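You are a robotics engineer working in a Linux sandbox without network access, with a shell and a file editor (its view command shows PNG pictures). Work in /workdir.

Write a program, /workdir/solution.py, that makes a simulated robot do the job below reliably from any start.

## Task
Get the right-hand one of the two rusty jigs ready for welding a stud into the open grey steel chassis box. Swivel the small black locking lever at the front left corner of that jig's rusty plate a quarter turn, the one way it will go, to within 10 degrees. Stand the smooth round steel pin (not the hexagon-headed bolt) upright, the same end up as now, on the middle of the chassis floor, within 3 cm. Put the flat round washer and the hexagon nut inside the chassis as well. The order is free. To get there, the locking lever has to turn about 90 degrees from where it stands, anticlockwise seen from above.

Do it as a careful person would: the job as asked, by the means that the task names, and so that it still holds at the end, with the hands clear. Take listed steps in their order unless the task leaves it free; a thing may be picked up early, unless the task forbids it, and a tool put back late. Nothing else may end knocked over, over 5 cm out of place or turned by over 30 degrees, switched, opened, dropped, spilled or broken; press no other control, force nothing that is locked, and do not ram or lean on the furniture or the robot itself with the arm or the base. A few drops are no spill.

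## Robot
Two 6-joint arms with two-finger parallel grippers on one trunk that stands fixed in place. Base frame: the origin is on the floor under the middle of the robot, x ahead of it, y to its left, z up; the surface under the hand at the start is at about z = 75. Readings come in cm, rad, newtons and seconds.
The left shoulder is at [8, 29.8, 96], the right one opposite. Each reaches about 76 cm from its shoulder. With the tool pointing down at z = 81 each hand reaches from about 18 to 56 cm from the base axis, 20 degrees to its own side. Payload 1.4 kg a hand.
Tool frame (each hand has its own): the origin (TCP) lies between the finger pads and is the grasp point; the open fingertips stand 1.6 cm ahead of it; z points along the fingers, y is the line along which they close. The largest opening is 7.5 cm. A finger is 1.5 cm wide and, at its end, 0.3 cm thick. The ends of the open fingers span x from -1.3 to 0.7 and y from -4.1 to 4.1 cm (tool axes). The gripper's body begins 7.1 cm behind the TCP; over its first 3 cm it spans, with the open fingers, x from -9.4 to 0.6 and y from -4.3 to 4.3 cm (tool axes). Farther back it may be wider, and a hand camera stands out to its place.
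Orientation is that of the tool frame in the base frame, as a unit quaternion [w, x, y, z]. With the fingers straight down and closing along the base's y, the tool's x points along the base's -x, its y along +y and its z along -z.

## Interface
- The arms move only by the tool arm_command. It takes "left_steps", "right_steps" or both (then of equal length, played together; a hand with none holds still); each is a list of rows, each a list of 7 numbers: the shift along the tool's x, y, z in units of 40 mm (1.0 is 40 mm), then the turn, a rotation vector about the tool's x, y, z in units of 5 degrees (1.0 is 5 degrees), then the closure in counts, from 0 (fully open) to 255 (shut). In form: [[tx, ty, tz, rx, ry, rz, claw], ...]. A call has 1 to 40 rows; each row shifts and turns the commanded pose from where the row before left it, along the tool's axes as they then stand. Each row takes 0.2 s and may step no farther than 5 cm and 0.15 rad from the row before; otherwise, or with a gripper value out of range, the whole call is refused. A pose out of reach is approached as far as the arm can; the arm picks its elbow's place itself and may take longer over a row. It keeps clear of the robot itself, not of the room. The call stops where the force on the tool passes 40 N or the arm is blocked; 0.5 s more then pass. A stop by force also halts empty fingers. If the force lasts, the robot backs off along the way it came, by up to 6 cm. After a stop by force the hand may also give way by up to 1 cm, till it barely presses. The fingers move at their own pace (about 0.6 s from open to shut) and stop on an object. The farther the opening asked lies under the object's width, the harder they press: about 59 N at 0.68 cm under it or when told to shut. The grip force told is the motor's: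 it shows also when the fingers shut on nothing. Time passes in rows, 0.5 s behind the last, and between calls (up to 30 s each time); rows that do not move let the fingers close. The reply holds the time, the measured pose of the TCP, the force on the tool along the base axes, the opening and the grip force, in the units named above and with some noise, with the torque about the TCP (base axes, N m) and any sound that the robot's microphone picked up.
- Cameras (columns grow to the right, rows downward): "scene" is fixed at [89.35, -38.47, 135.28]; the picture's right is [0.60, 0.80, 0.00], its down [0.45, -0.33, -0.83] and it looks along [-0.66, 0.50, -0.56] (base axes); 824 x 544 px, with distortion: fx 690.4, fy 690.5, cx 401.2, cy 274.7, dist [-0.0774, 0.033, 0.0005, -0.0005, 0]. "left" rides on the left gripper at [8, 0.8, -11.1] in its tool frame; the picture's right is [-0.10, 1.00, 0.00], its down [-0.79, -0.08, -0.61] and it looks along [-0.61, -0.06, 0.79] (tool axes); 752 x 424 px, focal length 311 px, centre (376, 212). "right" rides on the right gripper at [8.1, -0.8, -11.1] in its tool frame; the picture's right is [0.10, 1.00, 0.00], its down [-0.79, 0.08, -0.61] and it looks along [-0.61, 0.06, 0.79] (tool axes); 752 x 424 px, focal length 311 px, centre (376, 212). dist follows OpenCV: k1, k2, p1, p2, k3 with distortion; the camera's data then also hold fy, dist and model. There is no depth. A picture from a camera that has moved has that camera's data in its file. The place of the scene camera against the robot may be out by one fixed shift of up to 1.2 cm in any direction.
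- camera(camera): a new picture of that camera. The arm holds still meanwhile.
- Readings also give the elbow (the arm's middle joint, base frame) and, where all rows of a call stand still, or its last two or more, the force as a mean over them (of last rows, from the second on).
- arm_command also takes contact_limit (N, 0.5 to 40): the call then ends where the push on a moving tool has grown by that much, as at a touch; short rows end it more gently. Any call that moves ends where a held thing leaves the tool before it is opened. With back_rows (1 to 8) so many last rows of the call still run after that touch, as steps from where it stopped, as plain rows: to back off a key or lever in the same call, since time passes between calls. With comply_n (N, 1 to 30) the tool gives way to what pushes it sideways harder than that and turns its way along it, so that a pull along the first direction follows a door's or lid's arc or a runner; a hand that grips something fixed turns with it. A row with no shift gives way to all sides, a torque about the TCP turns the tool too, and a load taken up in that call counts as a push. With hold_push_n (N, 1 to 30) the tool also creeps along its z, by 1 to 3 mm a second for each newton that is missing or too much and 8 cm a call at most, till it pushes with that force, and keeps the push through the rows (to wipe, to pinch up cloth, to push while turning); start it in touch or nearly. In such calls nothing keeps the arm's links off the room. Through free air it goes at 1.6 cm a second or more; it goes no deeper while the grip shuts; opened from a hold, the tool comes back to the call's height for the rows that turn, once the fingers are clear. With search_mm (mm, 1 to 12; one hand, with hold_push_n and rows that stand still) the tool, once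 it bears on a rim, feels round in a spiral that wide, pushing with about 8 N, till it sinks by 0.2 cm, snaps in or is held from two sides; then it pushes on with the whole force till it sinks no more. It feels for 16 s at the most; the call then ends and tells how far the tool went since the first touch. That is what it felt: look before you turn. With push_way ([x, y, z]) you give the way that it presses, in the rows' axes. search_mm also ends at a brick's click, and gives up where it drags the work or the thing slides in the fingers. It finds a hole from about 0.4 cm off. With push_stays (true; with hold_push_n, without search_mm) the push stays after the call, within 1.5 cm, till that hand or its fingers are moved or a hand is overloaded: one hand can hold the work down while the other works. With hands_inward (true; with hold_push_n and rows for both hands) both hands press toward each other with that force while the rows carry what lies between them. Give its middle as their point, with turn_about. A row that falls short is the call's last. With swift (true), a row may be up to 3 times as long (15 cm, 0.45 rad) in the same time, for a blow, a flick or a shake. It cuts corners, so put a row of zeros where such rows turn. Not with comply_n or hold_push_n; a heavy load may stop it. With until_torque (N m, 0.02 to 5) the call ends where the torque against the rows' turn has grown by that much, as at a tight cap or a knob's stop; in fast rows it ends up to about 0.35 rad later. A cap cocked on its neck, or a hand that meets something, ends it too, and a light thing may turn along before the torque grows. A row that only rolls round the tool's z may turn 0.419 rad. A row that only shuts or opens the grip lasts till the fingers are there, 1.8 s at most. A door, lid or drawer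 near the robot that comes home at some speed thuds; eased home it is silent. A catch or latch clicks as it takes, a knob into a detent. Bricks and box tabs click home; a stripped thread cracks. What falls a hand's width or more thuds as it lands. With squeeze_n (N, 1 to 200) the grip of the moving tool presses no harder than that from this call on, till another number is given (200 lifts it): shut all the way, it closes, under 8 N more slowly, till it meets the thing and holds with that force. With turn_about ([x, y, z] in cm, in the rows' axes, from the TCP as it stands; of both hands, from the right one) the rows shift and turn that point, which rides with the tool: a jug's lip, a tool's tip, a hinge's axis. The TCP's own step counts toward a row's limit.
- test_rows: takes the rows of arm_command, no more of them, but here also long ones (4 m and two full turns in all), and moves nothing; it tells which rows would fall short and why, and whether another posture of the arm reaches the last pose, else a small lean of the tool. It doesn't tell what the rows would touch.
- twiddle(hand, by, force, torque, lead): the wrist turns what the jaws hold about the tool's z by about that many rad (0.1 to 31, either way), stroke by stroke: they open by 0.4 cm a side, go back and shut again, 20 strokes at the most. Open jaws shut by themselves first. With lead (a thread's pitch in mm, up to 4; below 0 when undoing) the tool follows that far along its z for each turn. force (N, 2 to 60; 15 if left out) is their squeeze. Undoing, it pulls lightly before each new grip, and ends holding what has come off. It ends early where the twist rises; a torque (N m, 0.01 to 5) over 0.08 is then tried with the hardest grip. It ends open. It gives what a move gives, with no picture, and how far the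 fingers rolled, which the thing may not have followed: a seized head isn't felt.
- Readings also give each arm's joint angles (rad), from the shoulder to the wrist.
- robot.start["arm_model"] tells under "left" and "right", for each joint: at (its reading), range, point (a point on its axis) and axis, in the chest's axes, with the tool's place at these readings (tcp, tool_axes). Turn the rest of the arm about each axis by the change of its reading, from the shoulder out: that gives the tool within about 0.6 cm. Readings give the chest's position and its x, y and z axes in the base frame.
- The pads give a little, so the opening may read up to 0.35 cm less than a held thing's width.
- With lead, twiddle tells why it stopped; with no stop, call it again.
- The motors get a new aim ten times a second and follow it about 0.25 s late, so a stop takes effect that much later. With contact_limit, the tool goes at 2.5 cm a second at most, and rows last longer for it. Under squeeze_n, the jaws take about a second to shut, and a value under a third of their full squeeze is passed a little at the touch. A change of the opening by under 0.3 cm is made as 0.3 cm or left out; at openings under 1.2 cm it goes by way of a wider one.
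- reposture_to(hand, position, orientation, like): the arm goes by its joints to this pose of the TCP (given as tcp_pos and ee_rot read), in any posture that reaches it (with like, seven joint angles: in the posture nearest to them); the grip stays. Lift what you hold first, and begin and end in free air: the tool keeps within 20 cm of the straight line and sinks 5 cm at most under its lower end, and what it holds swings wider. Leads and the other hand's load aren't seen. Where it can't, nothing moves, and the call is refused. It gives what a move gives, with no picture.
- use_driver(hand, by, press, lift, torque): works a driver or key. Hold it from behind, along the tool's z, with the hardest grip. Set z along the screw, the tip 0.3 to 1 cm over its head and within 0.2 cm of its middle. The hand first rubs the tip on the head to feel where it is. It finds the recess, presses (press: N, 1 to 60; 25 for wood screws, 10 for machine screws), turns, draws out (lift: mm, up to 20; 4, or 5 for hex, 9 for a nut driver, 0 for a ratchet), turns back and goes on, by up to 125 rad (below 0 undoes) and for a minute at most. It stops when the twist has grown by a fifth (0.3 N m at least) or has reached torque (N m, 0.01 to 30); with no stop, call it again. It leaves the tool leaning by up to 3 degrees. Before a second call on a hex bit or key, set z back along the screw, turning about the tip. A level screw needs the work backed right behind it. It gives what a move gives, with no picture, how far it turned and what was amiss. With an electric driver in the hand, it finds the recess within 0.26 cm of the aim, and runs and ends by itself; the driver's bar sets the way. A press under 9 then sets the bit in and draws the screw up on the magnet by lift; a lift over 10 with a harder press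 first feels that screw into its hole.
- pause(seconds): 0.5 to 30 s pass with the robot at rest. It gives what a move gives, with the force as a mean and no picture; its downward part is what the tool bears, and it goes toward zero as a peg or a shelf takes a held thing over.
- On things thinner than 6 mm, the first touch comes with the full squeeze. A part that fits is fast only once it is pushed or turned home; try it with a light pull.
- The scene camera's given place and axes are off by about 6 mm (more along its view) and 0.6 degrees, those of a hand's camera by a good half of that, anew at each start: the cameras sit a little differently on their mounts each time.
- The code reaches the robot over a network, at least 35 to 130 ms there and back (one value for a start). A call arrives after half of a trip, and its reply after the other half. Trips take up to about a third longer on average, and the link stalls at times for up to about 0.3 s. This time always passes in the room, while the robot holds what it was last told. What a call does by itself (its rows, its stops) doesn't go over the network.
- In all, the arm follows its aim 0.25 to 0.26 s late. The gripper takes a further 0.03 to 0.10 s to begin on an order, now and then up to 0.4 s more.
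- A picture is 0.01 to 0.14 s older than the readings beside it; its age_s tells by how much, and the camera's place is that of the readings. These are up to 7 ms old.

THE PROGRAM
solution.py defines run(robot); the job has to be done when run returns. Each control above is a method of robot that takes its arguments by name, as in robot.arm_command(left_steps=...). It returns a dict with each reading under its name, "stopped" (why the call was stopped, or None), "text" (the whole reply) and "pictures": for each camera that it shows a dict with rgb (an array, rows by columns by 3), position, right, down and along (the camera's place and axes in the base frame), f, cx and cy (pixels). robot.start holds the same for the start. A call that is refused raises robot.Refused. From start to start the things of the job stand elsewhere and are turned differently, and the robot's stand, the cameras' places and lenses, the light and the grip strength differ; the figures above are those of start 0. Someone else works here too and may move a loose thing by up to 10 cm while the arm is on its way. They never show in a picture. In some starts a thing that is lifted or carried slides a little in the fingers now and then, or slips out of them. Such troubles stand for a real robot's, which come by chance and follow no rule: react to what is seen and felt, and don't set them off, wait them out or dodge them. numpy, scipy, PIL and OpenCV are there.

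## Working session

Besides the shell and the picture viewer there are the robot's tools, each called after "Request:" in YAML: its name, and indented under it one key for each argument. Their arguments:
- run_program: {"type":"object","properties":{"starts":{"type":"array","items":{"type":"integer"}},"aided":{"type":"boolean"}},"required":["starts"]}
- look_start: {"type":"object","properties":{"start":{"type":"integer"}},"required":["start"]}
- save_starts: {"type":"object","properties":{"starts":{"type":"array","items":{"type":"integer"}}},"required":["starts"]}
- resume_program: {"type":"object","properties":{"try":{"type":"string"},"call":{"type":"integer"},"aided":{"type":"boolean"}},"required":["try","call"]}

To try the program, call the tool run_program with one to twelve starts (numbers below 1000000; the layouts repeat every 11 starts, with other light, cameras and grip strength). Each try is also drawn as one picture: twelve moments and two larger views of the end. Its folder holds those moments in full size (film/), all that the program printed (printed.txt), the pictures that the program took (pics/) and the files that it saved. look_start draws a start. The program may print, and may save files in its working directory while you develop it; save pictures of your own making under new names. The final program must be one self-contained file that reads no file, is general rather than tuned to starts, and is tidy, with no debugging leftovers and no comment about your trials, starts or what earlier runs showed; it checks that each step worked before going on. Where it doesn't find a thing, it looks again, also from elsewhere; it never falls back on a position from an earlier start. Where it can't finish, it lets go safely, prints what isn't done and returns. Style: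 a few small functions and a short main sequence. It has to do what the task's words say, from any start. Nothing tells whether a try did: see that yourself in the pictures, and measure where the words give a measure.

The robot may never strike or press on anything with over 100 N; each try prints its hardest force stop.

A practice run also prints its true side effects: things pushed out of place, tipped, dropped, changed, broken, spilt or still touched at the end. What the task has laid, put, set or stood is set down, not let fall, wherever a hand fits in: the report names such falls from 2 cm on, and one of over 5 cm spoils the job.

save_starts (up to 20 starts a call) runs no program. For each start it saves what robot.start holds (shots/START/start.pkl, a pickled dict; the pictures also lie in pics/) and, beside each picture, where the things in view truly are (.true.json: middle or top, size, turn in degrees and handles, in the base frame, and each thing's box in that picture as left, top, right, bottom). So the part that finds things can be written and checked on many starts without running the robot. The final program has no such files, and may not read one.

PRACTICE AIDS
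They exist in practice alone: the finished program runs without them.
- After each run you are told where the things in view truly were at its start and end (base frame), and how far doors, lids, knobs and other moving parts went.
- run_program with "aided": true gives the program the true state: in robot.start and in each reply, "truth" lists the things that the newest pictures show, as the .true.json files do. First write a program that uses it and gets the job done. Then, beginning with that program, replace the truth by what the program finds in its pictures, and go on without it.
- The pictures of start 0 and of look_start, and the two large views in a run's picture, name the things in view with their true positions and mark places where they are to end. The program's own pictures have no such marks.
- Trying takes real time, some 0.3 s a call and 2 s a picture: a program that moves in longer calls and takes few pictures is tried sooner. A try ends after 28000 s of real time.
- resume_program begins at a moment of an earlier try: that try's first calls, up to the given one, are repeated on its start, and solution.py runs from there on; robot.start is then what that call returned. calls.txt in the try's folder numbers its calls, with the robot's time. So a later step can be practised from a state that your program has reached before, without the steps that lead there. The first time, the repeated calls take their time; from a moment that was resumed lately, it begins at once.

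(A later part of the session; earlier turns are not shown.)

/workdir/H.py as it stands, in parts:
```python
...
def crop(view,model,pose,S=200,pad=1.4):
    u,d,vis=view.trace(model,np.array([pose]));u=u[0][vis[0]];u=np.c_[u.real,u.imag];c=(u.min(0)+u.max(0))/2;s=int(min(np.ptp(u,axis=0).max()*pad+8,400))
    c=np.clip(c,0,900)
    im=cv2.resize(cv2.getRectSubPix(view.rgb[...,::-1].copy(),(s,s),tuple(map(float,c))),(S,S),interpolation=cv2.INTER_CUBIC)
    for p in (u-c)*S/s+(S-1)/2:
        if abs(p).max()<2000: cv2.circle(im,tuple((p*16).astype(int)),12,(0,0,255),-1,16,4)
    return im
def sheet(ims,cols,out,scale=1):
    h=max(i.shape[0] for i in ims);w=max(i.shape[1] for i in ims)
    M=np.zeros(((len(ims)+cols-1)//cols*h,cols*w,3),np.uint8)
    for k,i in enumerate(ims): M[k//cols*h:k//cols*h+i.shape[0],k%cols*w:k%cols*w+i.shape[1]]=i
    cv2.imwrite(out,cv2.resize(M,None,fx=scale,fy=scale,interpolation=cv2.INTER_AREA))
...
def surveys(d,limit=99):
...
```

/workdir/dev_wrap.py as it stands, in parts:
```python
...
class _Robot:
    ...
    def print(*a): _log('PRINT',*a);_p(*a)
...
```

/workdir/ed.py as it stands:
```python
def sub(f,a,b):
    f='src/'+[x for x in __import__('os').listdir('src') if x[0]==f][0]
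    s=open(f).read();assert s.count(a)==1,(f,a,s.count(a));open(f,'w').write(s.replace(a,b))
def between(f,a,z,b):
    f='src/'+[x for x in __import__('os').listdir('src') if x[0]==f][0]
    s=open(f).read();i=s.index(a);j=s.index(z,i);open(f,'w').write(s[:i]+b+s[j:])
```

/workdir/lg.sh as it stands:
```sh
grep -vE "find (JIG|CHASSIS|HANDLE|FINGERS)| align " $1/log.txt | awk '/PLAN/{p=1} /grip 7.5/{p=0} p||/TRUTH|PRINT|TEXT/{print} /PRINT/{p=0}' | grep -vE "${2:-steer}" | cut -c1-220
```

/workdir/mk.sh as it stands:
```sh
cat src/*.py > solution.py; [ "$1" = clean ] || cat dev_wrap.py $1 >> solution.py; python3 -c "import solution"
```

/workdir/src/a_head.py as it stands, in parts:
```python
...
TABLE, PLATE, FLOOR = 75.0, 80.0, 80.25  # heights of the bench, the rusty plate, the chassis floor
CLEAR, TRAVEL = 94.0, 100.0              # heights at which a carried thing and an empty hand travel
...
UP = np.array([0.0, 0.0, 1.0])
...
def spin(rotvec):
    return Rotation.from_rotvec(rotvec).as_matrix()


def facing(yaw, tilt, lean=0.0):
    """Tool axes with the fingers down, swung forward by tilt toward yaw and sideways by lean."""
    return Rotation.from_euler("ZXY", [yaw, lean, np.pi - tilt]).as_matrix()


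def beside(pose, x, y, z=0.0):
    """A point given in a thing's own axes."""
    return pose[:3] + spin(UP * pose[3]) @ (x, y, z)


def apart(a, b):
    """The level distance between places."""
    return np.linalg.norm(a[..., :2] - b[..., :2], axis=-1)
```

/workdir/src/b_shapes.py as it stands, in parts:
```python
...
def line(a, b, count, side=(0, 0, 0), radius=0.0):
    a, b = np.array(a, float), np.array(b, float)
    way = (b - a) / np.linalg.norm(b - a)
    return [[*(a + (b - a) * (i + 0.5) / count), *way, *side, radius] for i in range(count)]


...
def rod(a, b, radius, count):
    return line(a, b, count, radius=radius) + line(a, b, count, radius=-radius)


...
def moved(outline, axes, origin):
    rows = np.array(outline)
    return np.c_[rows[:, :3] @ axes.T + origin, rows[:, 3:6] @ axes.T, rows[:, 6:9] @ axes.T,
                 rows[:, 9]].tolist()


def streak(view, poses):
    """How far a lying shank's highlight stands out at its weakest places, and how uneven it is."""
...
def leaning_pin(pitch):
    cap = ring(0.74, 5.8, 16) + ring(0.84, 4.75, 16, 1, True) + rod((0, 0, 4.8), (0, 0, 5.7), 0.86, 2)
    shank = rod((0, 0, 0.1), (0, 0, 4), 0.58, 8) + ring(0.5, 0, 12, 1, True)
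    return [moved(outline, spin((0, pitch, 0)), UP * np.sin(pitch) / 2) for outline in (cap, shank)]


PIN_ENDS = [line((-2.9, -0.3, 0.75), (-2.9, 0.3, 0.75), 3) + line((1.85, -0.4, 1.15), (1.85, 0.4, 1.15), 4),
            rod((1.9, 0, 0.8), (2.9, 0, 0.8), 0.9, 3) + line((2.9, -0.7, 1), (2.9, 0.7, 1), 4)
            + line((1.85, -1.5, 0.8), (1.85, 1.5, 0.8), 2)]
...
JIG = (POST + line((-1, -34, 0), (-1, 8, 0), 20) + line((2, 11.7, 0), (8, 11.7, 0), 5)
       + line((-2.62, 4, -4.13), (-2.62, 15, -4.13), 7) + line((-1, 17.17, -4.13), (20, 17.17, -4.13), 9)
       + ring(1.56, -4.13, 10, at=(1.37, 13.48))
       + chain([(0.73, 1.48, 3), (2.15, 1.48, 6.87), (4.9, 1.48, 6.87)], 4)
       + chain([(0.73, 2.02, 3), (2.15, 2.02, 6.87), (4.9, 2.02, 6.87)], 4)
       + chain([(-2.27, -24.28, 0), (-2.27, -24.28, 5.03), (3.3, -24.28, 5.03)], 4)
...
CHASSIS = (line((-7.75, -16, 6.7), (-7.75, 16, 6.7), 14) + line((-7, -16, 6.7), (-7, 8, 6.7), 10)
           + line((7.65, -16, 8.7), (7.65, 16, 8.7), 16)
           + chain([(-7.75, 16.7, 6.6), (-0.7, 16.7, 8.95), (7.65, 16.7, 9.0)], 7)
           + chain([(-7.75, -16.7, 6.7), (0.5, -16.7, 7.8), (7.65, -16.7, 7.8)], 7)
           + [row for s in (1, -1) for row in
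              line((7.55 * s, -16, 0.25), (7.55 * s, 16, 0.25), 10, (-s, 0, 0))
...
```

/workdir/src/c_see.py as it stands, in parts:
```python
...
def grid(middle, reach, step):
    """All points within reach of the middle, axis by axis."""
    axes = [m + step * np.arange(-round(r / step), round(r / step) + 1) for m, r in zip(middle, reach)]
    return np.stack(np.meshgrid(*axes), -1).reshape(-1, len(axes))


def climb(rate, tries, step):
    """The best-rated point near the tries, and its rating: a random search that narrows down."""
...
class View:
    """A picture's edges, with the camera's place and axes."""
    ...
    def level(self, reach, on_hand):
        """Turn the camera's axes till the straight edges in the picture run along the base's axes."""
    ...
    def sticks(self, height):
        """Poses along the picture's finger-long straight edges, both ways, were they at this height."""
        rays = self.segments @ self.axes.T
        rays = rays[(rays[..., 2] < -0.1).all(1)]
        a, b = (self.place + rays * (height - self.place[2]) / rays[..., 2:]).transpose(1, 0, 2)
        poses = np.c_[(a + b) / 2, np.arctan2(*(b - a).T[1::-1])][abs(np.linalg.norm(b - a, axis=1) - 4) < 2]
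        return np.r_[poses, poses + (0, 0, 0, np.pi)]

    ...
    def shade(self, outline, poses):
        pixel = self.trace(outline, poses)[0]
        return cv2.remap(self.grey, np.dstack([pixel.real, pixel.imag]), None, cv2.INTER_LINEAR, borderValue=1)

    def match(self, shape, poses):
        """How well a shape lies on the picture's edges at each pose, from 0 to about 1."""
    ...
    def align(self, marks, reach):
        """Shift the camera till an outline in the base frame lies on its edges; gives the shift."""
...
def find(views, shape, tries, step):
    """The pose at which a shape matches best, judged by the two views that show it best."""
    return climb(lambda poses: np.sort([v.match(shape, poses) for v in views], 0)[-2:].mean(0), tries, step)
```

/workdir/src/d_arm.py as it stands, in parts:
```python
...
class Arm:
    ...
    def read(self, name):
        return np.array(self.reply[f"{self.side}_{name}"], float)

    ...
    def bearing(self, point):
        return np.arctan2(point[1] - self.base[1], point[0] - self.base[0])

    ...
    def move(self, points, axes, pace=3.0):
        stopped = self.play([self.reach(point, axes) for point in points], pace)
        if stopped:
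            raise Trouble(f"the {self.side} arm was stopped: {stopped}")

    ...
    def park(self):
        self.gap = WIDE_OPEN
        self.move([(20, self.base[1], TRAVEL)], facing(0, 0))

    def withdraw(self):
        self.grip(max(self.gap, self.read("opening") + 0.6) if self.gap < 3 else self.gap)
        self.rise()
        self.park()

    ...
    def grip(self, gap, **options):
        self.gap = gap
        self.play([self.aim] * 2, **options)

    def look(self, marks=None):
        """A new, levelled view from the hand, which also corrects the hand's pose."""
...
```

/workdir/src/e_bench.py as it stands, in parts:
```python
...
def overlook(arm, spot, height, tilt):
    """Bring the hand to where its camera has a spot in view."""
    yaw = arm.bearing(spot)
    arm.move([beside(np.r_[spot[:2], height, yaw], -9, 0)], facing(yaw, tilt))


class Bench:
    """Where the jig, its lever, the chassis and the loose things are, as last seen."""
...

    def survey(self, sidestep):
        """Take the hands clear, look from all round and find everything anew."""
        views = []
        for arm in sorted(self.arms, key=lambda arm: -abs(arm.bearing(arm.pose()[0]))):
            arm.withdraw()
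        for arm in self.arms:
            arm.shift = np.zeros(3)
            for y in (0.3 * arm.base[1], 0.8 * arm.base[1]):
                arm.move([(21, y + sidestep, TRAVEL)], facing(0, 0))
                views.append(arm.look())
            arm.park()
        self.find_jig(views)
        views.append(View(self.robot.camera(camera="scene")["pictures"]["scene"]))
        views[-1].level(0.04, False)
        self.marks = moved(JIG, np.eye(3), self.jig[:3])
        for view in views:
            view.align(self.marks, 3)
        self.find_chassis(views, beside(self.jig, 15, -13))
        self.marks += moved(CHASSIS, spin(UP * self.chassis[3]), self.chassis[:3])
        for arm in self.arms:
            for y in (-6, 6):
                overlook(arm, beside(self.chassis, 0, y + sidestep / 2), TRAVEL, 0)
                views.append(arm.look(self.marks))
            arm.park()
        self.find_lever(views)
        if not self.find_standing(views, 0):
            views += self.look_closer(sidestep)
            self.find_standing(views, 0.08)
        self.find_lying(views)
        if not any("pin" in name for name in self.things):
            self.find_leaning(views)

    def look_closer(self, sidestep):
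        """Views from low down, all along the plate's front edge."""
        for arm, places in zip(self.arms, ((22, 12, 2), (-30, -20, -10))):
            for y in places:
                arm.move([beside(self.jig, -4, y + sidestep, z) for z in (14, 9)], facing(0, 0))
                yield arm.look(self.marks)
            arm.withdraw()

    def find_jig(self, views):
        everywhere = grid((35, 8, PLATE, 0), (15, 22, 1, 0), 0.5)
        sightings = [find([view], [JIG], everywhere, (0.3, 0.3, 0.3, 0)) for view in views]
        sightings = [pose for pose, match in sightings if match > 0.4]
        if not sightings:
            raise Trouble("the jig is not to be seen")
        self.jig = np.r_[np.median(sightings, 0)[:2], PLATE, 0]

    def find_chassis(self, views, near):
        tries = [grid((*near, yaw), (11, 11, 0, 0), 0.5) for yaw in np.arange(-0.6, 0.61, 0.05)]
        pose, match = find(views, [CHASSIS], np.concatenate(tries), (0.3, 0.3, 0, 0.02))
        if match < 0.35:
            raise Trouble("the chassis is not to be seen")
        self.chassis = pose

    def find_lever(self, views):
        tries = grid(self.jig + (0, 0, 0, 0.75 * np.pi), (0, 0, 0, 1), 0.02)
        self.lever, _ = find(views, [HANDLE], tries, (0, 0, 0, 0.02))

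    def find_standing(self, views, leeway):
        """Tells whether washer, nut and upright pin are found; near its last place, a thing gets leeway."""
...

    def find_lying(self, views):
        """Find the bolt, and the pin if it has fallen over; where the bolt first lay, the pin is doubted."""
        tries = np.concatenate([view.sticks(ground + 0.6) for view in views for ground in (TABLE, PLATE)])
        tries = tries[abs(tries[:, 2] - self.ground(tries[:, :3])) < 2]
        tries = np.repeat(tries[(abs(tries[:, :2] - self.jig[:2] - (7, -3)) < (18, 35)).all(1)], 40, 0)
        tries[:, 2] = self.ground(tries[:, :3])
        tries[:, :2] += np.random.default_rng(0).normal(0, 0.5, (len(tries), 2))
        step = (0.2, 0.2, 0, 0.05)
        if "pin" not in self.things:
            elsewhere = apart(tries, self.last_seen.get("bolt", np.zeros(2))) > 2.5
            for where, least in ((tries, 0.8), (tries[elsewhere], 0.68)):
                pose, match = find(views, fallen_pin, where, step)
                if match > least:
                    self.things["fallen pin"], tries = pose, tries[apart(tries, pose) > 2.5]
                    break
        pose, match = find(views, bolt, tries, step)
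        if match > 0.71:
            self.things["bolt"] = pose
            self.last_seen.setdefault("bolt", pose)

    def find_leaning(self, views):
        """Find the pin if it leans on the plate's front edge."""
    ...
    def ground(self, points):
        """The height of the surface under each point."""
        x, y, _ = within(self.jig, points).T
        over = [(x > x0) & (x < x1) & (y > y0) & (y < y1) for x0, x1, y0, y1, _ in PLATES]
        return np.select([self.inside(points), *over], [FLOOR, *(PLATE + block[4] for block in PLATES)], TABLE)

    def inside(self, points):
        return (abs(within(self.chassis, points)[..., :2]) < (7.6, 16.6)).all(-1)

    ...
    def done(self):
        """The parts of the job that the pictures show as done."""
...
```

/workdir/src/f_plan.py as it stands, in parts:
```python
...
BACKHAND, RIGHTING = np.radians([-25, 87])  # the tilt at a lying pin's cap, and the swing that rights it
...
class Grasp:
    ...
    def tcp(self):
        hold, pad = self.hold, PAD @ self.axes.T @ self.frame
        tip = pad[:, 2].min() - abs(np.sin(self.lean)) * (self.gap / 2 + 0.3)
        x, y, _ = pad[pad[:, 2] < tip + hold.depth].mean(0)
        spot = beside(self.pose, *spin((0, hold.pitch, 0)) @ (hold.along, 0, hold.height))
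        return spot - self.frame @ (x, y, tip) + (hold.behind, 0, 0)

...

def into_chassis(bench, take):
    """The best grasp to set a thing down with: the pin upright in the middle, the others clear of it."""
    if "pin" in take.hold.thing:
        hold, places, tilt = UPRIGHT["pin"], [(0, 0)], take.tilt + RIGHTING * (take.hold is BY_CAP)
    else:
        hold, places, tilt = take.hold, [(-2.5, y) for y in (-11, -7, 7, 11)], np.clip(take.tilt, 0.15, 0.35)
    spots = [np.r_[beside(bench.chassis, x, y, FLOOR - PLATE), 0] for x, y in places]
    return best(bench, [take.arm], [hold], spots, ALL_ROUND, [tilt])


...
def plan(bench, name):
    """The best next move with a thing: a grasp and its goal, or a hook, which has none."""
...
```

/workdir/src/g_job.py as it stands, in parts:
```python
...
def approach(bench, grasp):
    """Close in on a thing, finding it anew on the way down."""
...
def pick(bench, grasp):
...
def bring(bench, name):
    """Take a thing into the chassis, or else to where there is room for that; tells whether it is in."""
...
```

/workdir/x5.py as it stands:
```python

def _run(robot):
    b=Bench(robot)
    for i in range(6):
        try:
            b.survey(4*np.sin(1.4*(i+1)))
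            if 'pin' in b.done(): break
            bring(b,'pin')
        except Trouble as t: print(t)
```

```bash
cd /workdir && for s in 0 9; do echo == $s; sh lg.sh runs/034_start$s "steer|look|press|TRUTH (nut|washer|lock)|not to be" | awk '$1>45' | cut -c1-250; done; for s in 7 9 10; do echo == $s; grep -E "TRUTH stop" runs/034_start$s/log.txt | tail -1;  grep -E "find (fallen|bolt).*\] *$" runs/034_start$s/log.txt | tail -6 | cut -c1-200; done
```

```text
== 0
 46 grip 3.0 -> 3.02 0.1 [27.91  9.96 84.93]
 47 grip 3.0 -> 3.02 0.1 [27.92  9.95 84.94]
 54 TRUTH stop pin {'centre': [27.4, 13.5, 75.7], 'size': [1.9, 1.6, 5.8], 'yaw': -1.0, 'tilt': 87, 'foot_top_z': [74.4, 77.1]}
 91 PLAN left fallen pin a0.0 b0.0 at [-7.38  0.94 -5.    1.64] yaw-86 turn180 tilt10 lean0.0 room1.4 cost 1.2 -> left fallen pin a0.0 b0.0 at [-7.   18.   -5.   -1.57] yaw90 turn180 tilt10 lean0.0 room1.7
 94 grip 2.5 -> 2.38 0.0 [27.36 13.93 94.29]
 96 find fallen pin [26.84 13.48 75.    1.58] 0.73 
 98 find fallen pin [26.81 13.12 75.    1.62] 0.5 
107 sink True
108 find fallen pin [26.95 13.02 74.81  1.58] 0.33 
109 grip 0.0 -> 1.15 10.7 [26.75 13.79 76.47]
110 grip 0.0 -> 1.15 10.8 [26.75 13.79 76.47]
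121 sink True
123 grip 2.0 -> 2.02 0.1 [26.94 30.2  76.59]
132 TRUTH stop pin {'centre': [27.0, 29.5, 75.7], 'size': [1.9, 1.6, 5.8], 'yaw': 176.0, 'tilt': 87, 'foot_top_z': [74.4, 77.1]}
169 PLAN left fallen pin a2.4 b0.0 at [-7.78 17.39 -5.    4.75] yaw-88 turn0 tilt-25 lean0.0 room1.4 cost 1.5 -> left pin a0.0 b0.0 at [ 14.73 -13.77   0.25   0.  ] yaw-5 turn355 tilt62 lean0.0 room1.4
172 grip 2.95 -> 2.86 0.0 [26.57 27.61 94.28]
174 find fallen pin [26.13 29.98 75.    4.72] 0.78 
176 find fallen pin [25.96 29.94 75.    4.73] 0.75 
187 sink True
188 find fallen pin [25.92 29.82 74.33  4.73] 0.88 
189 grip 0.0 -> 1.85 16.8 [25.84 27.98 76.02]
190 grip 0.0 -> 1.85 16.2 [25.84 27.98 76.02]
191 STOPPED stopped in row 8 (left hand): the held thing left the tool; the commanded pose is now the measured one
191 TEXT heard: thud
191 PRINT the left arm was stopped: stopped in row 8 (left hand): the held thing left the tool; the commanded pose is now the measured one
199 TRUTH stop pin {'centre': [6.9, 34.8, 0.7], 'size': [1.9, 1.6, 5.8], 'yaw': -16.0, 'tilt': 87, 'foot_top_z': [-0.6, 2.1]}
== 9
 48 grip 3.0 -> 3.0 0.1 [ 44.53 -12.02  90.19]
 49 grip 3.0 -> 3.0 0.1 [ 44.52 -12.02  90.19]
 56 TRUTH stop pin {'centre': [44.2, -15.5, 80.9], 'size': [1.9, 1.6, 5.8], 'yaw': 14.0, 'tilt': 87, 'foot_top_z': [79.6, 82.3]}
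 93 PLAN right fallen pin a0.0 b0.0 at [ 14.34 -17.45   0.25   5.05] yaw-71 turn0 tilt20 lean0.0 room1.6 cost 1.8 -> right fallen pin a0.0 b0.0 at [ -7.   -30.    -5.    -1.57] yaw-90 turn0 tilt20 lean0.0 room1.8
 96 grip 2.5 -> 2.41 0.1 [ 44.23 -14.87  94.15]
 98 find fallen pin [ 44.06 -15.6   80.25   5.07] 0.75 
101 find fallen pin [ 44.1  -15.75  80.25   5.09] 0.6 
109 sink True
110 find fallen pin [ 44.3  -15.73  80.01   5.07] 0.38 
111 grip 0.0 -> 1.12 11.9 [ 44.19 -15.06  81.74]
112 grip 0.0 -> 1.12 12.0 [ 44.19 -15.06  81.74]
113 STOPPED stopped in row 8 (right hand): the held thing left the tool; the commanded pose is now the measured one
113 PRINT the right arm was stopped: stopped in row 8 (right hand): the held thing left the tool; the commanded pose is now the measured one
121 TRUTH stop pin {'centre': [43.4, -12.1, 80.9], 'size': [1.9, 1.6, 5.8], 'yaw': 6.0, 'tilt': 87, 'foot_top_z': [79.6, 82.3]}
293 PLAN right fallen pin a0.0 b0.0 at [ 13.65 -14.49   0.25   4.92] yaw-78 turn0 tilt0 lean0.0 room2.2 cost 1.4 -> right fallen pin a0.0 b0.0 at [ -7.   -30.    -5.    -1.57] yaw-90 turn0 tilt0 lean0.0 room2.2
296 grip 2.5 -> 2.41 0.1 [ 43.62 -12.24  94.49]
298 find fallen pin [ 43.35 -12.34  80.25   4.92] 0.86 
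300 find fallen pin [ 43.31 -12.46  80.25   4.92] 0.81 
308 sink True
309 find fallen pin [ 43.51 -12.45  79.96   4.88] -0.02 
310 grip 0.0 -> 1.15 11.9 [ 43.44 -12.16  81.58]
311 grip 0.0 -> 1.15 11.2 [ 43.44 -12.15  81.58]
319 sink True
321 grip 2.0 -> 2.04 0.1 [ 22.69 -27.57  76.3 ]
323 grip 2.64 -> 2.63 0.0 [ 22.49 -27.61  99.6 ]
330 TRUTH stop pin {'centre': [22.8, -27.2, 75.7], 'size': [1.9, 1.6, 5.8], 'yaw': -4.0, 'tilt': 87, 'foot_top_z': [74.4, 77.1]}
== 7
 53 TRUTH stop pin {'centre': [38.8, -10.8, 75.7], 'size': [1.9, 1.6, 5.8], 'yaw': -166.0, 'tilt': 87, 'foot_top_z': [74.8, 76.7]}
270 find fallen pin [ 28.1  -13.21  75.     1.57] 0.66 [ 0.55  0.3  -0.29 -0.47 -0.56 -0.65 -1.22 -0.65 -0.65 -0.65 -0.65  0.77  0.2   0.37  0.5 ]
270 find fallen pin [ 51.27 -29.19  80.     1.75] 0.37 [-0.43 -0.3  -0.62 -1.25 -0.24 -1.23 -1.12 -0.65 -0.65 -0.65 -0.65  0.42 -1.22 -0.36  0.32]
270 find bolt [ 27.99 -13.    75.     1.59] 0.8 [ 0.72  0.21  0.71  0.59  0.61 -0.32 -0.32 -0.32 -0.32 -0.32 -0.32  0.67  0.68  0.78  0.82]
315 find fallen pin [ 28.21 -12.91  75.     1.54] 0.6 [ 0.45  0.27 -0.66 -0.24 -0.49 -0.65 -0.55 -0.65 -0.65 -0.65 -0.65 -0.27  0.37  0.55  0.64]
315 find fallen pin [46.44 19.38 75.9  -2.69] 0.3 [-0.46 -0.37 -0.57 -0.32  0.41 -0.65 -0.65 -0.52  0.19 -1.23 -0.39 -0.81 -0.35 -0.47 -1.25]
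315 find bolt [ 28.1  -13.07  75.     1.59] 0.8 [ 0.7   0.6   0.6   0.52  0.66 -0.32  0.12 -0.32 -0.32 -0.32 -0.32  0.19  0.62  0.79  0.82]
== 9
330 TRUTH stop pin {'centre': [22.8, -27.2, 75.7], 'size': [1.9, 1.6, 5.8], 'yaw': -4.0, 'tilt': 87, 'foot_top_z': [74.4, 77.1]}
248 find bolt [ 22.92 -19.83  75.     1.58] 0.82 [ 0.79  0.58  0.71  0.56  0.54 -0.32  0.82 -0.32 -0.32 -0.32 -0.32  0.82  0.43  0.68  0.78]
293 find fallen pin [ 43.45 -12.29  80.25   4.92] 0.75 [-1.2  -1.14 -1.21 -1.21  0.11  0.85  0.65 -0.29  0.53 -1.03 -0.74 -0.73 -0.39 -1.21 -0.34]
293 find fallen pin [ 43.45 -12.29  80.25   4.92] 0.75 [-1.19 -1.14 -1.21 -1.21  0.08  0.85  0.65 -0.29  0.55 -1.08 -0.75 -0.74 -0.39 -1.21 -0.34]
293 find bolt [ 23.01 -19.65  75.     1.57] 0.81 [ 0.8  -0.32  0.69  0.67  0.5  -0.32  0.75 -0.32 -0.32 -0.32 -0.32 -0.32  0.48  0.77  0.83]
367 find fallen pin [ 22.71 -27.32  75.    -1.57] 0.86 [-0.41 -0.65  0.74  0.36  0.58  0.44  0.03 -0.65 -0.65 -0.65 -0.65 -0.65  0.86  0.87 -1.25]
367 find bolt [ 23.03 -19.95  75.     1.59] 0.82 [ 0.82 -0.32  0.73  0.62  0.55 -0.32  0.83 -0.32 -0.32 -0.32 -0.32 -0.32  0.6   0.77  0.79]
== 10
 56 TRUTH stop pin {'centre': [39.9, -4.8, 80.9], 'size': [1.9, 1.6, 5.8], 'yaw': 40.0, 'tilt': 87, 'foot_top_z': [80.0, 81.9]}
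273 find fallen pin [23.14 -6.31 75.    1.55] 0.62 [ 0.42 -0.32 -0.46 -0.32 -0.03 -0.65 -1.25 -0.34 -0.65 -0.65 -0.19  0.41  0.65  0.59  0.43]
273 find fallen pin [39.78 -4.61 80.25  2.28] 0.53 [-0.46 -0.34 -0.32 -1.25  0.91 -1.25 -0.74 -0.48  0.15 -0.5  -0.48 -0.41 -1.24 -0.55 -0.6 ]
273 find bolt [23.09 -6.79 75.    1.58] 0.82 [ 0.78  0.81  0.63  0.58  0.63 -0.32  0.42 -0.32 -0.32 -0.32 -0.32  0.83  0.54  0.65  0.72]
318 find fallen pin [23.25 -6.58 75.    1.57] 0.63 [ 0.59  0.24 -0.4  -0.33 -0.64 -0.65 -1.25 -0.38 -0.65 -0.65 -0.26  0.67 -0.36  0.41  0.32]
318 find fallen pin [ 45.21 -10.38  80.25   1.78] 0.61 [-0.52 -0.44 -0.48 -0.49 -0.58 -0.65 -1.24 -0.61 -0.69 -0.24 -0.07 -0.33  0.74  0.48 -0.33]
318 find bolt [23.12 -6.78 75.    1.57] 0.82 [ 0.77  0.81  0.68  0.43  0.61 -0.32 -0.32 -0.32 -0.32 -0.32 -0.32  0.83  0.31  0.75  0.76]
```

```bash
cd /workdir && python3 - <<'E'
import glob,re,numpy as np
for f in sorted(glob.glob('runs/0[123]*/log.txt')):
    L=open(f).read().split('\n');out=[];thing=None;g0=None;fz=None;tr=None
    for i,l in enumerate(L):
        m=re.search(r'find (pin|fallen pin|nut|washer|other) \[(.*?)\] [-\d.]+ $',l)
        if m: thing=m[1];fz=float(m[2].split()[2])
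        m=re.search(r'grip ([\d.]+) -> ([\d.]+) [\d.]+ \[(.*?)\]',l)
        if m:
            z=float(m[3].split()[2])
            if float(m[1])==0 and fz: g0=(z-fz,float(m[2]),z)
            elif g0:
                if 'sink True' in ''.join(L[i-3:i]): out.append('%s w%.2f %+.1f'%(thing[0],g0[1],z-(80.25 if z>79 else 75)-g0[0]) if 'pin' in thing else thing[0]+'%+.1f'%(z-80.25-g0[0]))
                elif 'left the tool' in ''.join(L[i-5:i]): out.append('SLIP %s w%.2f %s'%(thing,g0[1],re.search(r'row \d+',''.join(L[i-5:i]))[0]))
                g0=None
    if out: print(f[5:-8],' | '.join(out))
E
```

```text
015_start100 p w1.56 +0.4 | n+0.1 | w+0.6
015_start101 p w1.58 +0.0 | w+0.0
015_start106 p w1.75 +0.2 | n+0.3 | w+0.1
015_start107 SLIP pin w1.57 row 8 | n-0.5 | w+0.1
015_start108 n+0.0 | w-0.1 | p w1.57 +0.0
015_start109 SLIP pin w1.55 row 8 | w-0.4
018_start101 p w1.56 +0.2 | n-0.2 | w+0.1
018_start107 p w1.57 +0.0 | n-0.3 | w-0.4
018_start109 p w1.55 +0.4 | n+0.1 | w+0.1
018_start110 p w1.55 +0.6 | n-0.1 | w+0.0
018_start111 p w1.74 +0.4 | n+0.0 | w+0.5
018_start112 SLIP pin w1.57 row 14 | p w1.57 -0.4 | w+0.3
021_start112 n+1.0 | n+0.1
023_start109 f w0.00 +1.1
024_start107 SLIP fallen pin w1.08 row 7 | SLIP fallen pin w1.08 row 13 | SLIP fallen pin w0.84 row 6 | SLIP fallen pin w0.88 row 5 | f w0.88 -0.7
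029_start1 f w1.10 -0.3 | f w1.85 +4.3
029_start6 f w1.11 -0.2 | f w1.14 -0.5 | f w1.11 -0.1 | f w1.65 +1.2
031_start121 p w1.62 +0.6 | n+0.3 | w+0.2
031_start122 p w1.80 +0.2 | n+0.1 | w+0.3
031_start123 p w1.60 +0.5 | n+0.2 | w+0.3
031_start124 p w1.62 +0.3 | n+0.1
031_start125 p w1.63 +0.6 | n+0.0 | w-0.1
031_start127 p w1.62 +0.3 | n+0.4 | w+0.4
031_start128 p w1.79 +0.2 | n+0.1 | w-0.0
031_start129 p w1.63 +0.1 | n+0.1 | w+0.1
031_start130 p w1.59 +0.9 | n+0.1 | w+0.1
031_start131 p w1.60 +0.2 | n-0.1 | w-0.2
033_start2 p w1.62 -4.4 | f w1.14 -0.2 | f w1.17 -0.2
033_start3 p w1.62 -3.6 | o+0.1
033_start4 p w1.60 -3.0 | SLIP pin w1.60 row 5 | f w1.86 +4.4 | p w1.60 +0.9
034_start0 f w1.15 -0.1 | SLIP fallen pin w1.85 row 8
034_start1 p w1.60 +0.6
034_start3 p w1.61 +0.4
034_start6 p w1.62 +0.1
034_start8 p w1.60 +0.2
034_start9 SLIP fallen pin w1.12 row 8 | f w1.15 -0.3
```

```bash
cd /workdir && cat > t37.py <<'E'
from H import *
shape=[moved(o,np.eye(3),(-2.9,0,0.08)) for o in leaning_pin(RIGHTING)]
for d in ('runs/034_start9','runs/034_start10','runs/031_start130'):
  for n,b,views in surveys(d,6):
    tries=grid(beside(b.chassis,0,0,.25).tolist()+[0],(9,16,0,3.1),0.5)
    tries[:,3]+=np.random.default_rng(0).uniform(0,.5,len(tries))
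    tries=tries[b.inside(tries[:,:3])]
    t0=time.time();p,m=find(views,shape,tries,(.25,.25,0,.15));print(d,n,p,round(m,2),np.array([v.match(shape,p[None])[0] for v in views]),round(time.time()-t0,1))
E
python3 t37.py
```

```text
runs/034_start9 29 [ 52.19 -25.26  80.25  -1.61] 0.36 [0.02 0.26 0.01 0.47 0.03 0.19 0.15 0.18 0.06] 1.8
runs/034_start9 75 [ 44.14 -15.67  80.25  -1.23] 0.47 [0.3  0.24 0.04 0.38 0.22 0.31 0.29 0.56 0.32] 1.1
runs/034_start9 140 [ 43.31 -12.2   80.25  -1.37] 0.49 [0.02 0.06 0.09 0.15 0.27 0.25 0.28 0.47 0.5 ] 1.3
runs/034_start9 185 [ 52.08 -25.2   80.25  -1.55] 0.39 [0.01 0.3  0.03 0.47 0.03 0.18 0.06 0.2  0.06] 1.3
runs/034_start9 230 [ 43.25 -12.3   80.25  -1.37] 0.46 [0.01 0.24 0.18 0.07 0.23 0.13 0.32 0.4  0.53] 2.5
runs/034_start9 275 [ 43.33 -12.27  80.25  -1.37] 0.48 [0.12 0.23 0.15 0.07 0.21 0.31 0.3  0.47 0.49] 2.4
runs/034_start10 29 [ 40.13 -20.91  80.25  -1.59] 0.41 [0.05 0.09 0.04 0.02 0.32 0.03 0.14 0.5  0.01] 1.7
runs/034_start10 75 [39.95  8.89 80.25  3.18] 0.36 [0.01 0.03 0.01 0.01 0.09 0.01 0.1  0.32 0.4 ] 1.3
runs/034_start10 120 [ 50.17 -10.26  80.25   1.78] 0.38 [0.01 0.4  0.13 0.37 0.02 0.04 0.08 0.04 0.04] 1.2
runs/034_start10 165 [50.26  7.91 80.25  1.66] 0.38 [0.52 0.01 0.05 0.03 0.03 0.01 0.24 0.02 0.1 ] 1.3
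runs/034_start10 210 [ 44.2  -19.24  80.25  -1.71] 0.35 [0.05 0.06 0.42 0.28 0.07 0.01 0.03 0.02 0.01] 1.8
runs/034_start10 255 [ 52.25 -20.    80.25  -1.56] 0.36 [0.01 0.28 0.06 0.43 0.03 0.1  0.06 0.12 0.09] 1.6
runs/031_start130 25 [ 52.07 -26.13  80.25  -1.65] 0.33 [0.05 0.16 0.03 0.43 0.03 0.23 0.05] 0.8
runs/031_start130 75 [ 41.55 -24.9   80.25   1.72] 0.36 [0.36 0.35 0.01 0.03 0.01 0.21 0.02] 0.8
runs/031_start130 102 [ 41.47 -24.65  80.25   1.7 ] 0.35 [0.34 0.36 0.01 0.02 0.02 0.03 0.01] 1.1
runs/031_start130 161 [ 52.08 -25.12  80.25  -1.54] 0.38 [0.03 0.32 0.05 0.45 0.03 0.1  0.04] 1.1
runs/031_start130 207 [ 52.13 -25.    80.25   1.6 ] 0.38 [0.01 0.37 0.05 0.07 0.01 0.14 0.39] 0.7
runs/031_start130 248 [ 41.38 -24.6   80.25   1.72] 0.38 [0.36 0.4  0.01 0.04 0.01 0.02 0.01] 0.9
```

```bash
cd /workdir && cat > t38.py <<'E'
from H import *
ims=[]
for d,k,p in (('runs/034_start9',2,(43.3,-12.25,80.25,-1.37)),('runs/034_start10',1,(39.8,-4.65,80.25,2.28))):
  n,b,views=list(surveys(d,k+1))[k]
  for v in views[4:]:
    p=np.array(p);q,m=find([v],fallen_pin,grid(p,(.4,.4,0,.1),.1),(.1,.1,0,.03));q=q[None]
    br,un=streak(v,q);cap, bare = (v.shade(rod((x, 0, 0.8), (x + 1, 0, 0.8), 0.65, 3), q).mean(1) for x in (1.85, -4.2))
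    st=v.sticks(80.6)
    print(round(m,2),br,un,cap/bare,v.match(PIN_ENDS,q),(apart(st,p)<1.5).sum())
    ims.append(crop(v,line((-4,0,.6),(4,0,.6),2),p,220,2.2))
sheet(ims,5,'v/m.png')
E
python3 t38.py
```

```text
0.54 [0.21] [0.03] [0.62] [0.32] 6
0.65 [0.36] [0.03] [0.35] [0.05] 8
0.74 [0.31] [0.03] [0.53] [0.39] 0
0.69 [0.3] [0.02] [0.56] [0.28] 0
0.65 [0.29] [0.01] [0.61] [0.23] 8
0.92 [0.47] [0.04] [0.21] [0.35] 4
-0.36 [-0.37] [0.04] [0.58] [0.03] 6
-0.37 [-0.13] [0.03] [0.63] [0.04] 2
0.22 [0.18] [0.02] [0.88] [0.03] 0
0.29 [0.19] [0.02] [0.84] [0.04] 4
```

View /workdir/v/m.png

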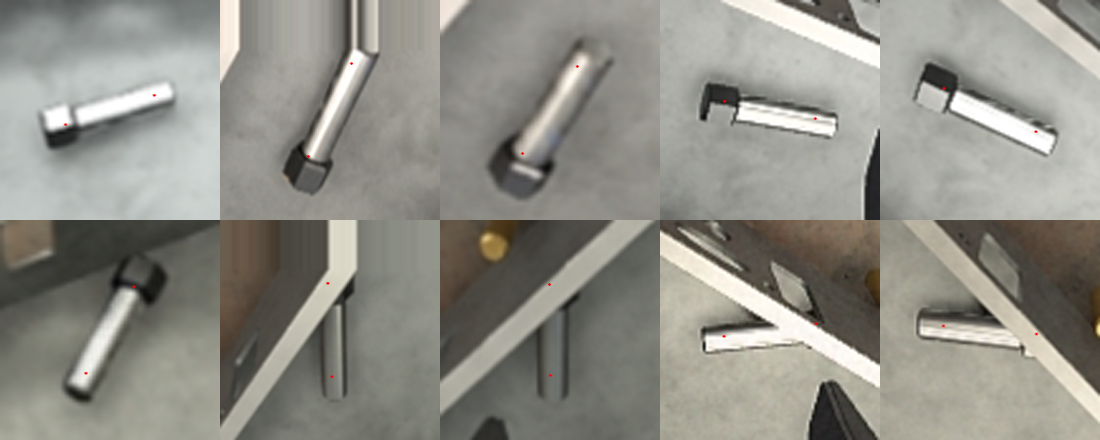

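```bash
cd /workdir && cat > t37.py <<'E'
from H import *
for d,k in (('runs/034_start9',6),('runs/034_start10',6),('runs/031_start130',6),('runs/034_start7',4),('runs/034_start0',5),('runs/033_start2',3)):
  o=[]
  for n,b,views in surveys(d,k):
    tries=grid(beside(b.chassis,0,0,.25).tolist()+[0],(9,16,0,3.1),0.3)
    tries[:,3]+=np.random.default_rng(0).uniform(0,.3,len(tries))
    tries=tries[b.inside(tries[:,:3])]
    t0=time.time();p,m=find(views[4:9],fallen_pin,tries,(.2,.2,0,.05));o.append('(%.0f,%.0f,%.1f) %.2f'%(p[0],p[1],p[3],m))
  print(d,*o,round(time.time()-t0,1))
E
python3 t37.py
```

```text
runs/034_start9 (39,1,1.6) 0.37 (44,-15,-1.2) 0.76 (44,-12,-1.4) 0.64 (43,-12,-1.4) 0.63 (43,-12,-1.4) 0.60 (43,-12,-1.4) 0.75 5.2
runs/034_start10 (39,7,1.6) 0.16 (40,-5,2.3) 0.52 (40,-5,2.3) 0.54 (40,-5,2.3) 0.52 (40,-5,2.3) 0.50 (40,-5,2.3) 0.53 5.4
runs/031_start130 (39,1,1.6) 0.11 (39,1,1.6) 0.09 (39,1,1.6) 0.11 (39,2,1.6) 0.12 (39,2,1.6) 0.11 (39,1,1.6) 0.11 3.0
runs/034_start7 (45,5,1.9) 0.41 (45,5,1.9) 0.37 (45,5,1.9) 0.38 (45,5,1.9) 0.27 4.8
runs/034_start0 (44,12,1.6) 0.47 (44,12,1.6) 0.45 (43,12,1.6) 0.42 (44,12,1.6) 0.39 (44,12,1.6) 0.40 5.3
runs/033_start2 (44,12,1.6) 0.44 (44,12,1.6) 0.46 (44,12,1.6) 0.43 4.4
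```

```bash
cd /workdir && python3 - <<'E'
from ed import *
between('e','    def survey(','    def look_closer','''    def survey(self, sidestep):
        """Take the hands clear, look from all round and find everything anew."""
        for arm in sorted(self.arms, key=lambda arm: -abs(arm.bearing(arm.pose()[0]))):
            arm.withdraw()
        front = [*self.look_from_front(sidestep)]
        above = [View(self.robot.camera(camera="scene")["pictures"]["scene"])]
        above[0].level(0.04, on_hand=False)
        self.find_jig(front)
        self.marks = moved(JIG, np.eye(3), self.jig[:3])
        for view in front + above:
            view.align(self.marks, 3)
        self.find_chassis(front + above, beside(self.jig, 15, -13))
        self.marks += moved(CHASSIS, spin(UP * self.chassis[3]), self.chassis[:3])
        above += self.look_into_chassis(sidestep)
        self.find_lever(front + above)
        if not self.find_standing(front + above, 0):
            front += self.look_closer(sidestep)
            self.find_standing(front + above, 0.08)
        self.find_lying(front + above, above)
        if not any("pin" in name for name in self.things):
            self.find_leaning(front + above)

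    def look_from_front(self, sidestep):
        for arm in self.arms:
            arm.shift = np.zeros(3)
            for y in (0.3 * arm.base[1], 0.8 * arm.base[1]):
                arm.move([(21, y + sidestep, TRAVEL)], facing(0, 0))
                yield arm.look()
            arm.park()

    def look_into_chassis(self, sidestep):
        for arm in self.arms:
            for y in (-6, 6):
                overlook(arm, beside(self.chassis, 0, y + sidestep / 2), TRAVEL, 0)
                yield arm.look(self.marks)
            arm.park()

''')
between('e','    def find_lying(','        pose, match = find(views, bolt','''    def find_lying(self, views, into_chassis):
        """Find the bolt, and the pin if it has fallen over; where the bolt first lay, the pin is doubted."""
        tries = np.concatenate([view.sticks(ground + 0.6) for view in views for ground in (TABLE, PLATE)])
        tries = tries[abs(tries[:, 2] - self.ground(tries[:, :3])) < 2]
        tries = np.repeat(tries[(abs(tries[:, :2] - self.jig[:2] - (7, -3)) < (18, 35)).all(1)], 40, 0)
        tries[:, 2] = self.ground(tries[:, :3])
        tries[:, :2] += np.random.default_rng(0).normal(0, 0.5, (len(tries), 2))
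        step = (0.2, 0.2, 0, 0.05)
        if "pin" not in self.things:
            elsewhere = apart(tries, self.last_seen.get("bolt", np.zeros(2))) > 2.5
            for seen, where, least in ((views, tries, 0.8), (views, tries[elsewhere], 0.68),
                                       (into_chassis, tries[self.inside(tries[:, :3])], 0.5)):
                pose, match = find(seen, fallen_pin, where, step)
                if match > least:
                    self.things["fallen pin"], tries = pose, tries[apart(tries, pose) > 2.5]
                    break
'''.replace('into_chassis','chassis_views'))
sub('c','''    return climb(lambda poses: np.sort(''','''    if not len(tries):
        return None, 0.0
    return climb(lambda poses: np.sort(''')
E
sed -i 's/range(6)/range(5)/' x5.py; sh mk.sh x5.py; grep -n "camera" runs/034_start10/calls.txt | sed -n '14,20p'; grep -E "^ 4[6-9]|^ 5[0-6]" runs/034_start10/log.txt | cut -c1-100
```

```text
36:36 90.6 s camera
56:56 125.5 s camera
58:58 128.9 s camera
61:61 134.5 s camera
63:63 137.8 s camera
65:65 141.7 s camera
67:67 151.0 s camera
 48 grip 3.0 -> 3.02 0.1 [44.15 -6.68 90.2 ]
 49 grip 3.0 -> 3.02 0.0 [44.16 -6.68 90.21]
 52 grip 7.5 -> 7.5 0.1 [20.24 29.95 99.97]
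 56 TRUTH stop pin {'centre': [39.9, -4.8, 80.9], 'size': [1.9, 1.6, 5.8], 'yaw': 40.0, 'tilt': 87, 
 56 look left tcp [20.86 13.09 99.94] shift [0. 0. 0.] twist [-1.07  0.71  0.06]
```

Request:
resume_program:
  try: "034_start10"
  call: 54
  aided: true

```text
start 10: the program ran to its end; ended at 723 s after 275 calls; force stops 0; side effects: none; picture: runs/035_start10/film.png
truly, at the start (base frame, cm): locking lever middle [29.8, 8.1, 82.6], turned to 0.0 degrees (shut 0.0, open 90.0); stop pin middle [24.4, 3.7, 77.9], turned 47.0 degrees; steel chassis middle [44.5, -6.5, 84.6], turned -90.0 degrees; washer middle [24.5, 29.1, 75.1], turned -157.0 degrees; nut middle [22.8, 14.9, 75.4], turned -169.0 degrees; right swing clamp arm middle [42.6, -27.4, 90.5], turned to 0.0 degrees (shut 0.0, open 90.0); right swing clamp rod middle [46.6, -27.4, 87.3], slid to 0.0 (shut 0.0, open 1.2); start box lead middle [21.5, -36.0, 74.4]; air tube offcut middle [39.2, -43.8, 75.3], turned -90.0 degrees; left swing clamp arm middle [43.5, 15.0, 91.7], turned to 0.0 degrees (shut 0.0, open 90.0); left swing clamp rod middle [41.2, 15.0, 87.5], slid to 0.0 (shut 0.0, open 3.0); steel strip middle [50.4, -41.7, 75.1], turned -72.0 degrees; bolt middle [23.0, -6.6, 75.9], turned -90.0 degrees; red start button middle [46.1, -54.2, 82.8], slid to -0.0 (shut 0.0, open 0.4); start button box middle [45.4, -53.5, 78.9], turned -48.0 degrees; earth lead middle [20.9, -0.9, 67.6]
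truly, at the end (base frame, cm): locking lever middle [29.8, 8.1, 82.6], turned to 0.0 degrees (shut 0.0, open 90.0); stop pin middle [46.1, -7.3, 83.1], turned -96.0 degrees; steel chassis middle [44.5, -6.5, 84.6], turned -90.0 degrees; washer middle [24.5, 29.1, 75.1], turned -157.0 degrees; nut middle [22.8, 14.9, 75.4], turned -169.0 degrees; right swing clamp arm middle [42.6, -27.4, 90.5], turned to 0.0 degrees (shut 0.0, open 90.0); start box lead middle [21.5, -36.0, 74.4]; left swing clamp rod middle [41.2, 15.0, 87.5], slid to 0.0 (shut 0.0, open 3.0); left swing clamp arm middle [43.5, 15.0, 91.7], turned to 0.0 degrees (shut 0.0, open 90.0); right swing clamp rod middle [46.6, -27.4, 87.3], slid to 0.0 (shut 0.0, open 1.2); foot switch middle [28.6, 49.6, 79.3], turned -90.0 degrees; bolt middle [23.0, -6.6, 75.9], turned -90.0 degrees; pedal lead middle [20.6, 33.9, 66.1]; air tube offcut middle [39.2, -43.8, 75.3], turned -90.0 degrees; rear jig near clamp rod middle [47.9, 47.1, 88.3], slid to 0.0 (shut 0.0, open 2.5); rear jig near clamp arm middle [47.9, 49.4, 92.7], turned to 0.0 degrees (shut 0.0, open 90.0)
truly, parts that move: locking lever turns from 0 (shut) to 90 (open) degrees: 0 at the start, 0 to 0 on the way, 0 at the end; right swing clamp arm turns from 0 (shut) to 90 (open) degrees: 0 at the start, 0 to 0 on the way, 0 at the end; right swing clamp rod slides from 0 (shut) to 12 (open) mm: 0 at the start, 0 to 0 on the way, 0 at the end; left swing clamp arm turns from 0 (shut) to 90 (open) degrees: 0 at the start, 0 to 0 on the way, 0 at the end; left swing clamp rod slides from 0 (shut) to 30 (open) mm: 0 at the start, 0 to 0 on the way, 0 at the end; red start button slides from 0 (shut) to 4 (open) mm: -0 at the start, -0 to -0 on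 the way, -0 at the end; rear jig near clamp rod slides from 0 (shut) to 25 (open) mm: 0 at the start, 0 to 0 on the way, 0 at the end; rear jig near clamp arm turns from 0 (shut) to 90 (open) degrees: 0 at the start, 0 to 0 on the way, 0 at the end
the fingers missed the fallen pin
```

```bash
cd /workdir && cat > x7.py <<'E'

def _run(robot):
    b=Bench(robot);rng=np.random.default_rng(int(abs(robot.start['pictures']['scene']['position'][0])*1000)+SEED)
    b.survey(0)
    g,goal=plan(b,'pin');approach(b,g);pick(b,g);a=g.arm
    w=rng.uniform(0,6.28)
    a.move([g.tcp()+UP*6],g.axes)
    a.move([g.tcp()+UP*6.5],spin(0.1*np.array([np.cos(w),np.sin(w),0]))@g.axes)
    a.grip(3)
    lost=0
    for i in range(6):
        try:
            b.survey(4*np.sin(1.4*(i+1)))
            if i and 'pin' in b.done() or i==5 or (i==0 and 'pin' in b.things): break
            bring(b,'pin')
        except Trouble as t:
            print(t);lost+='seen' in str(t) or 'neither' in str(t)
            if lost>1: break
SEED=2
E
sh mk.sh x7.py
```

```text
(no output)
```

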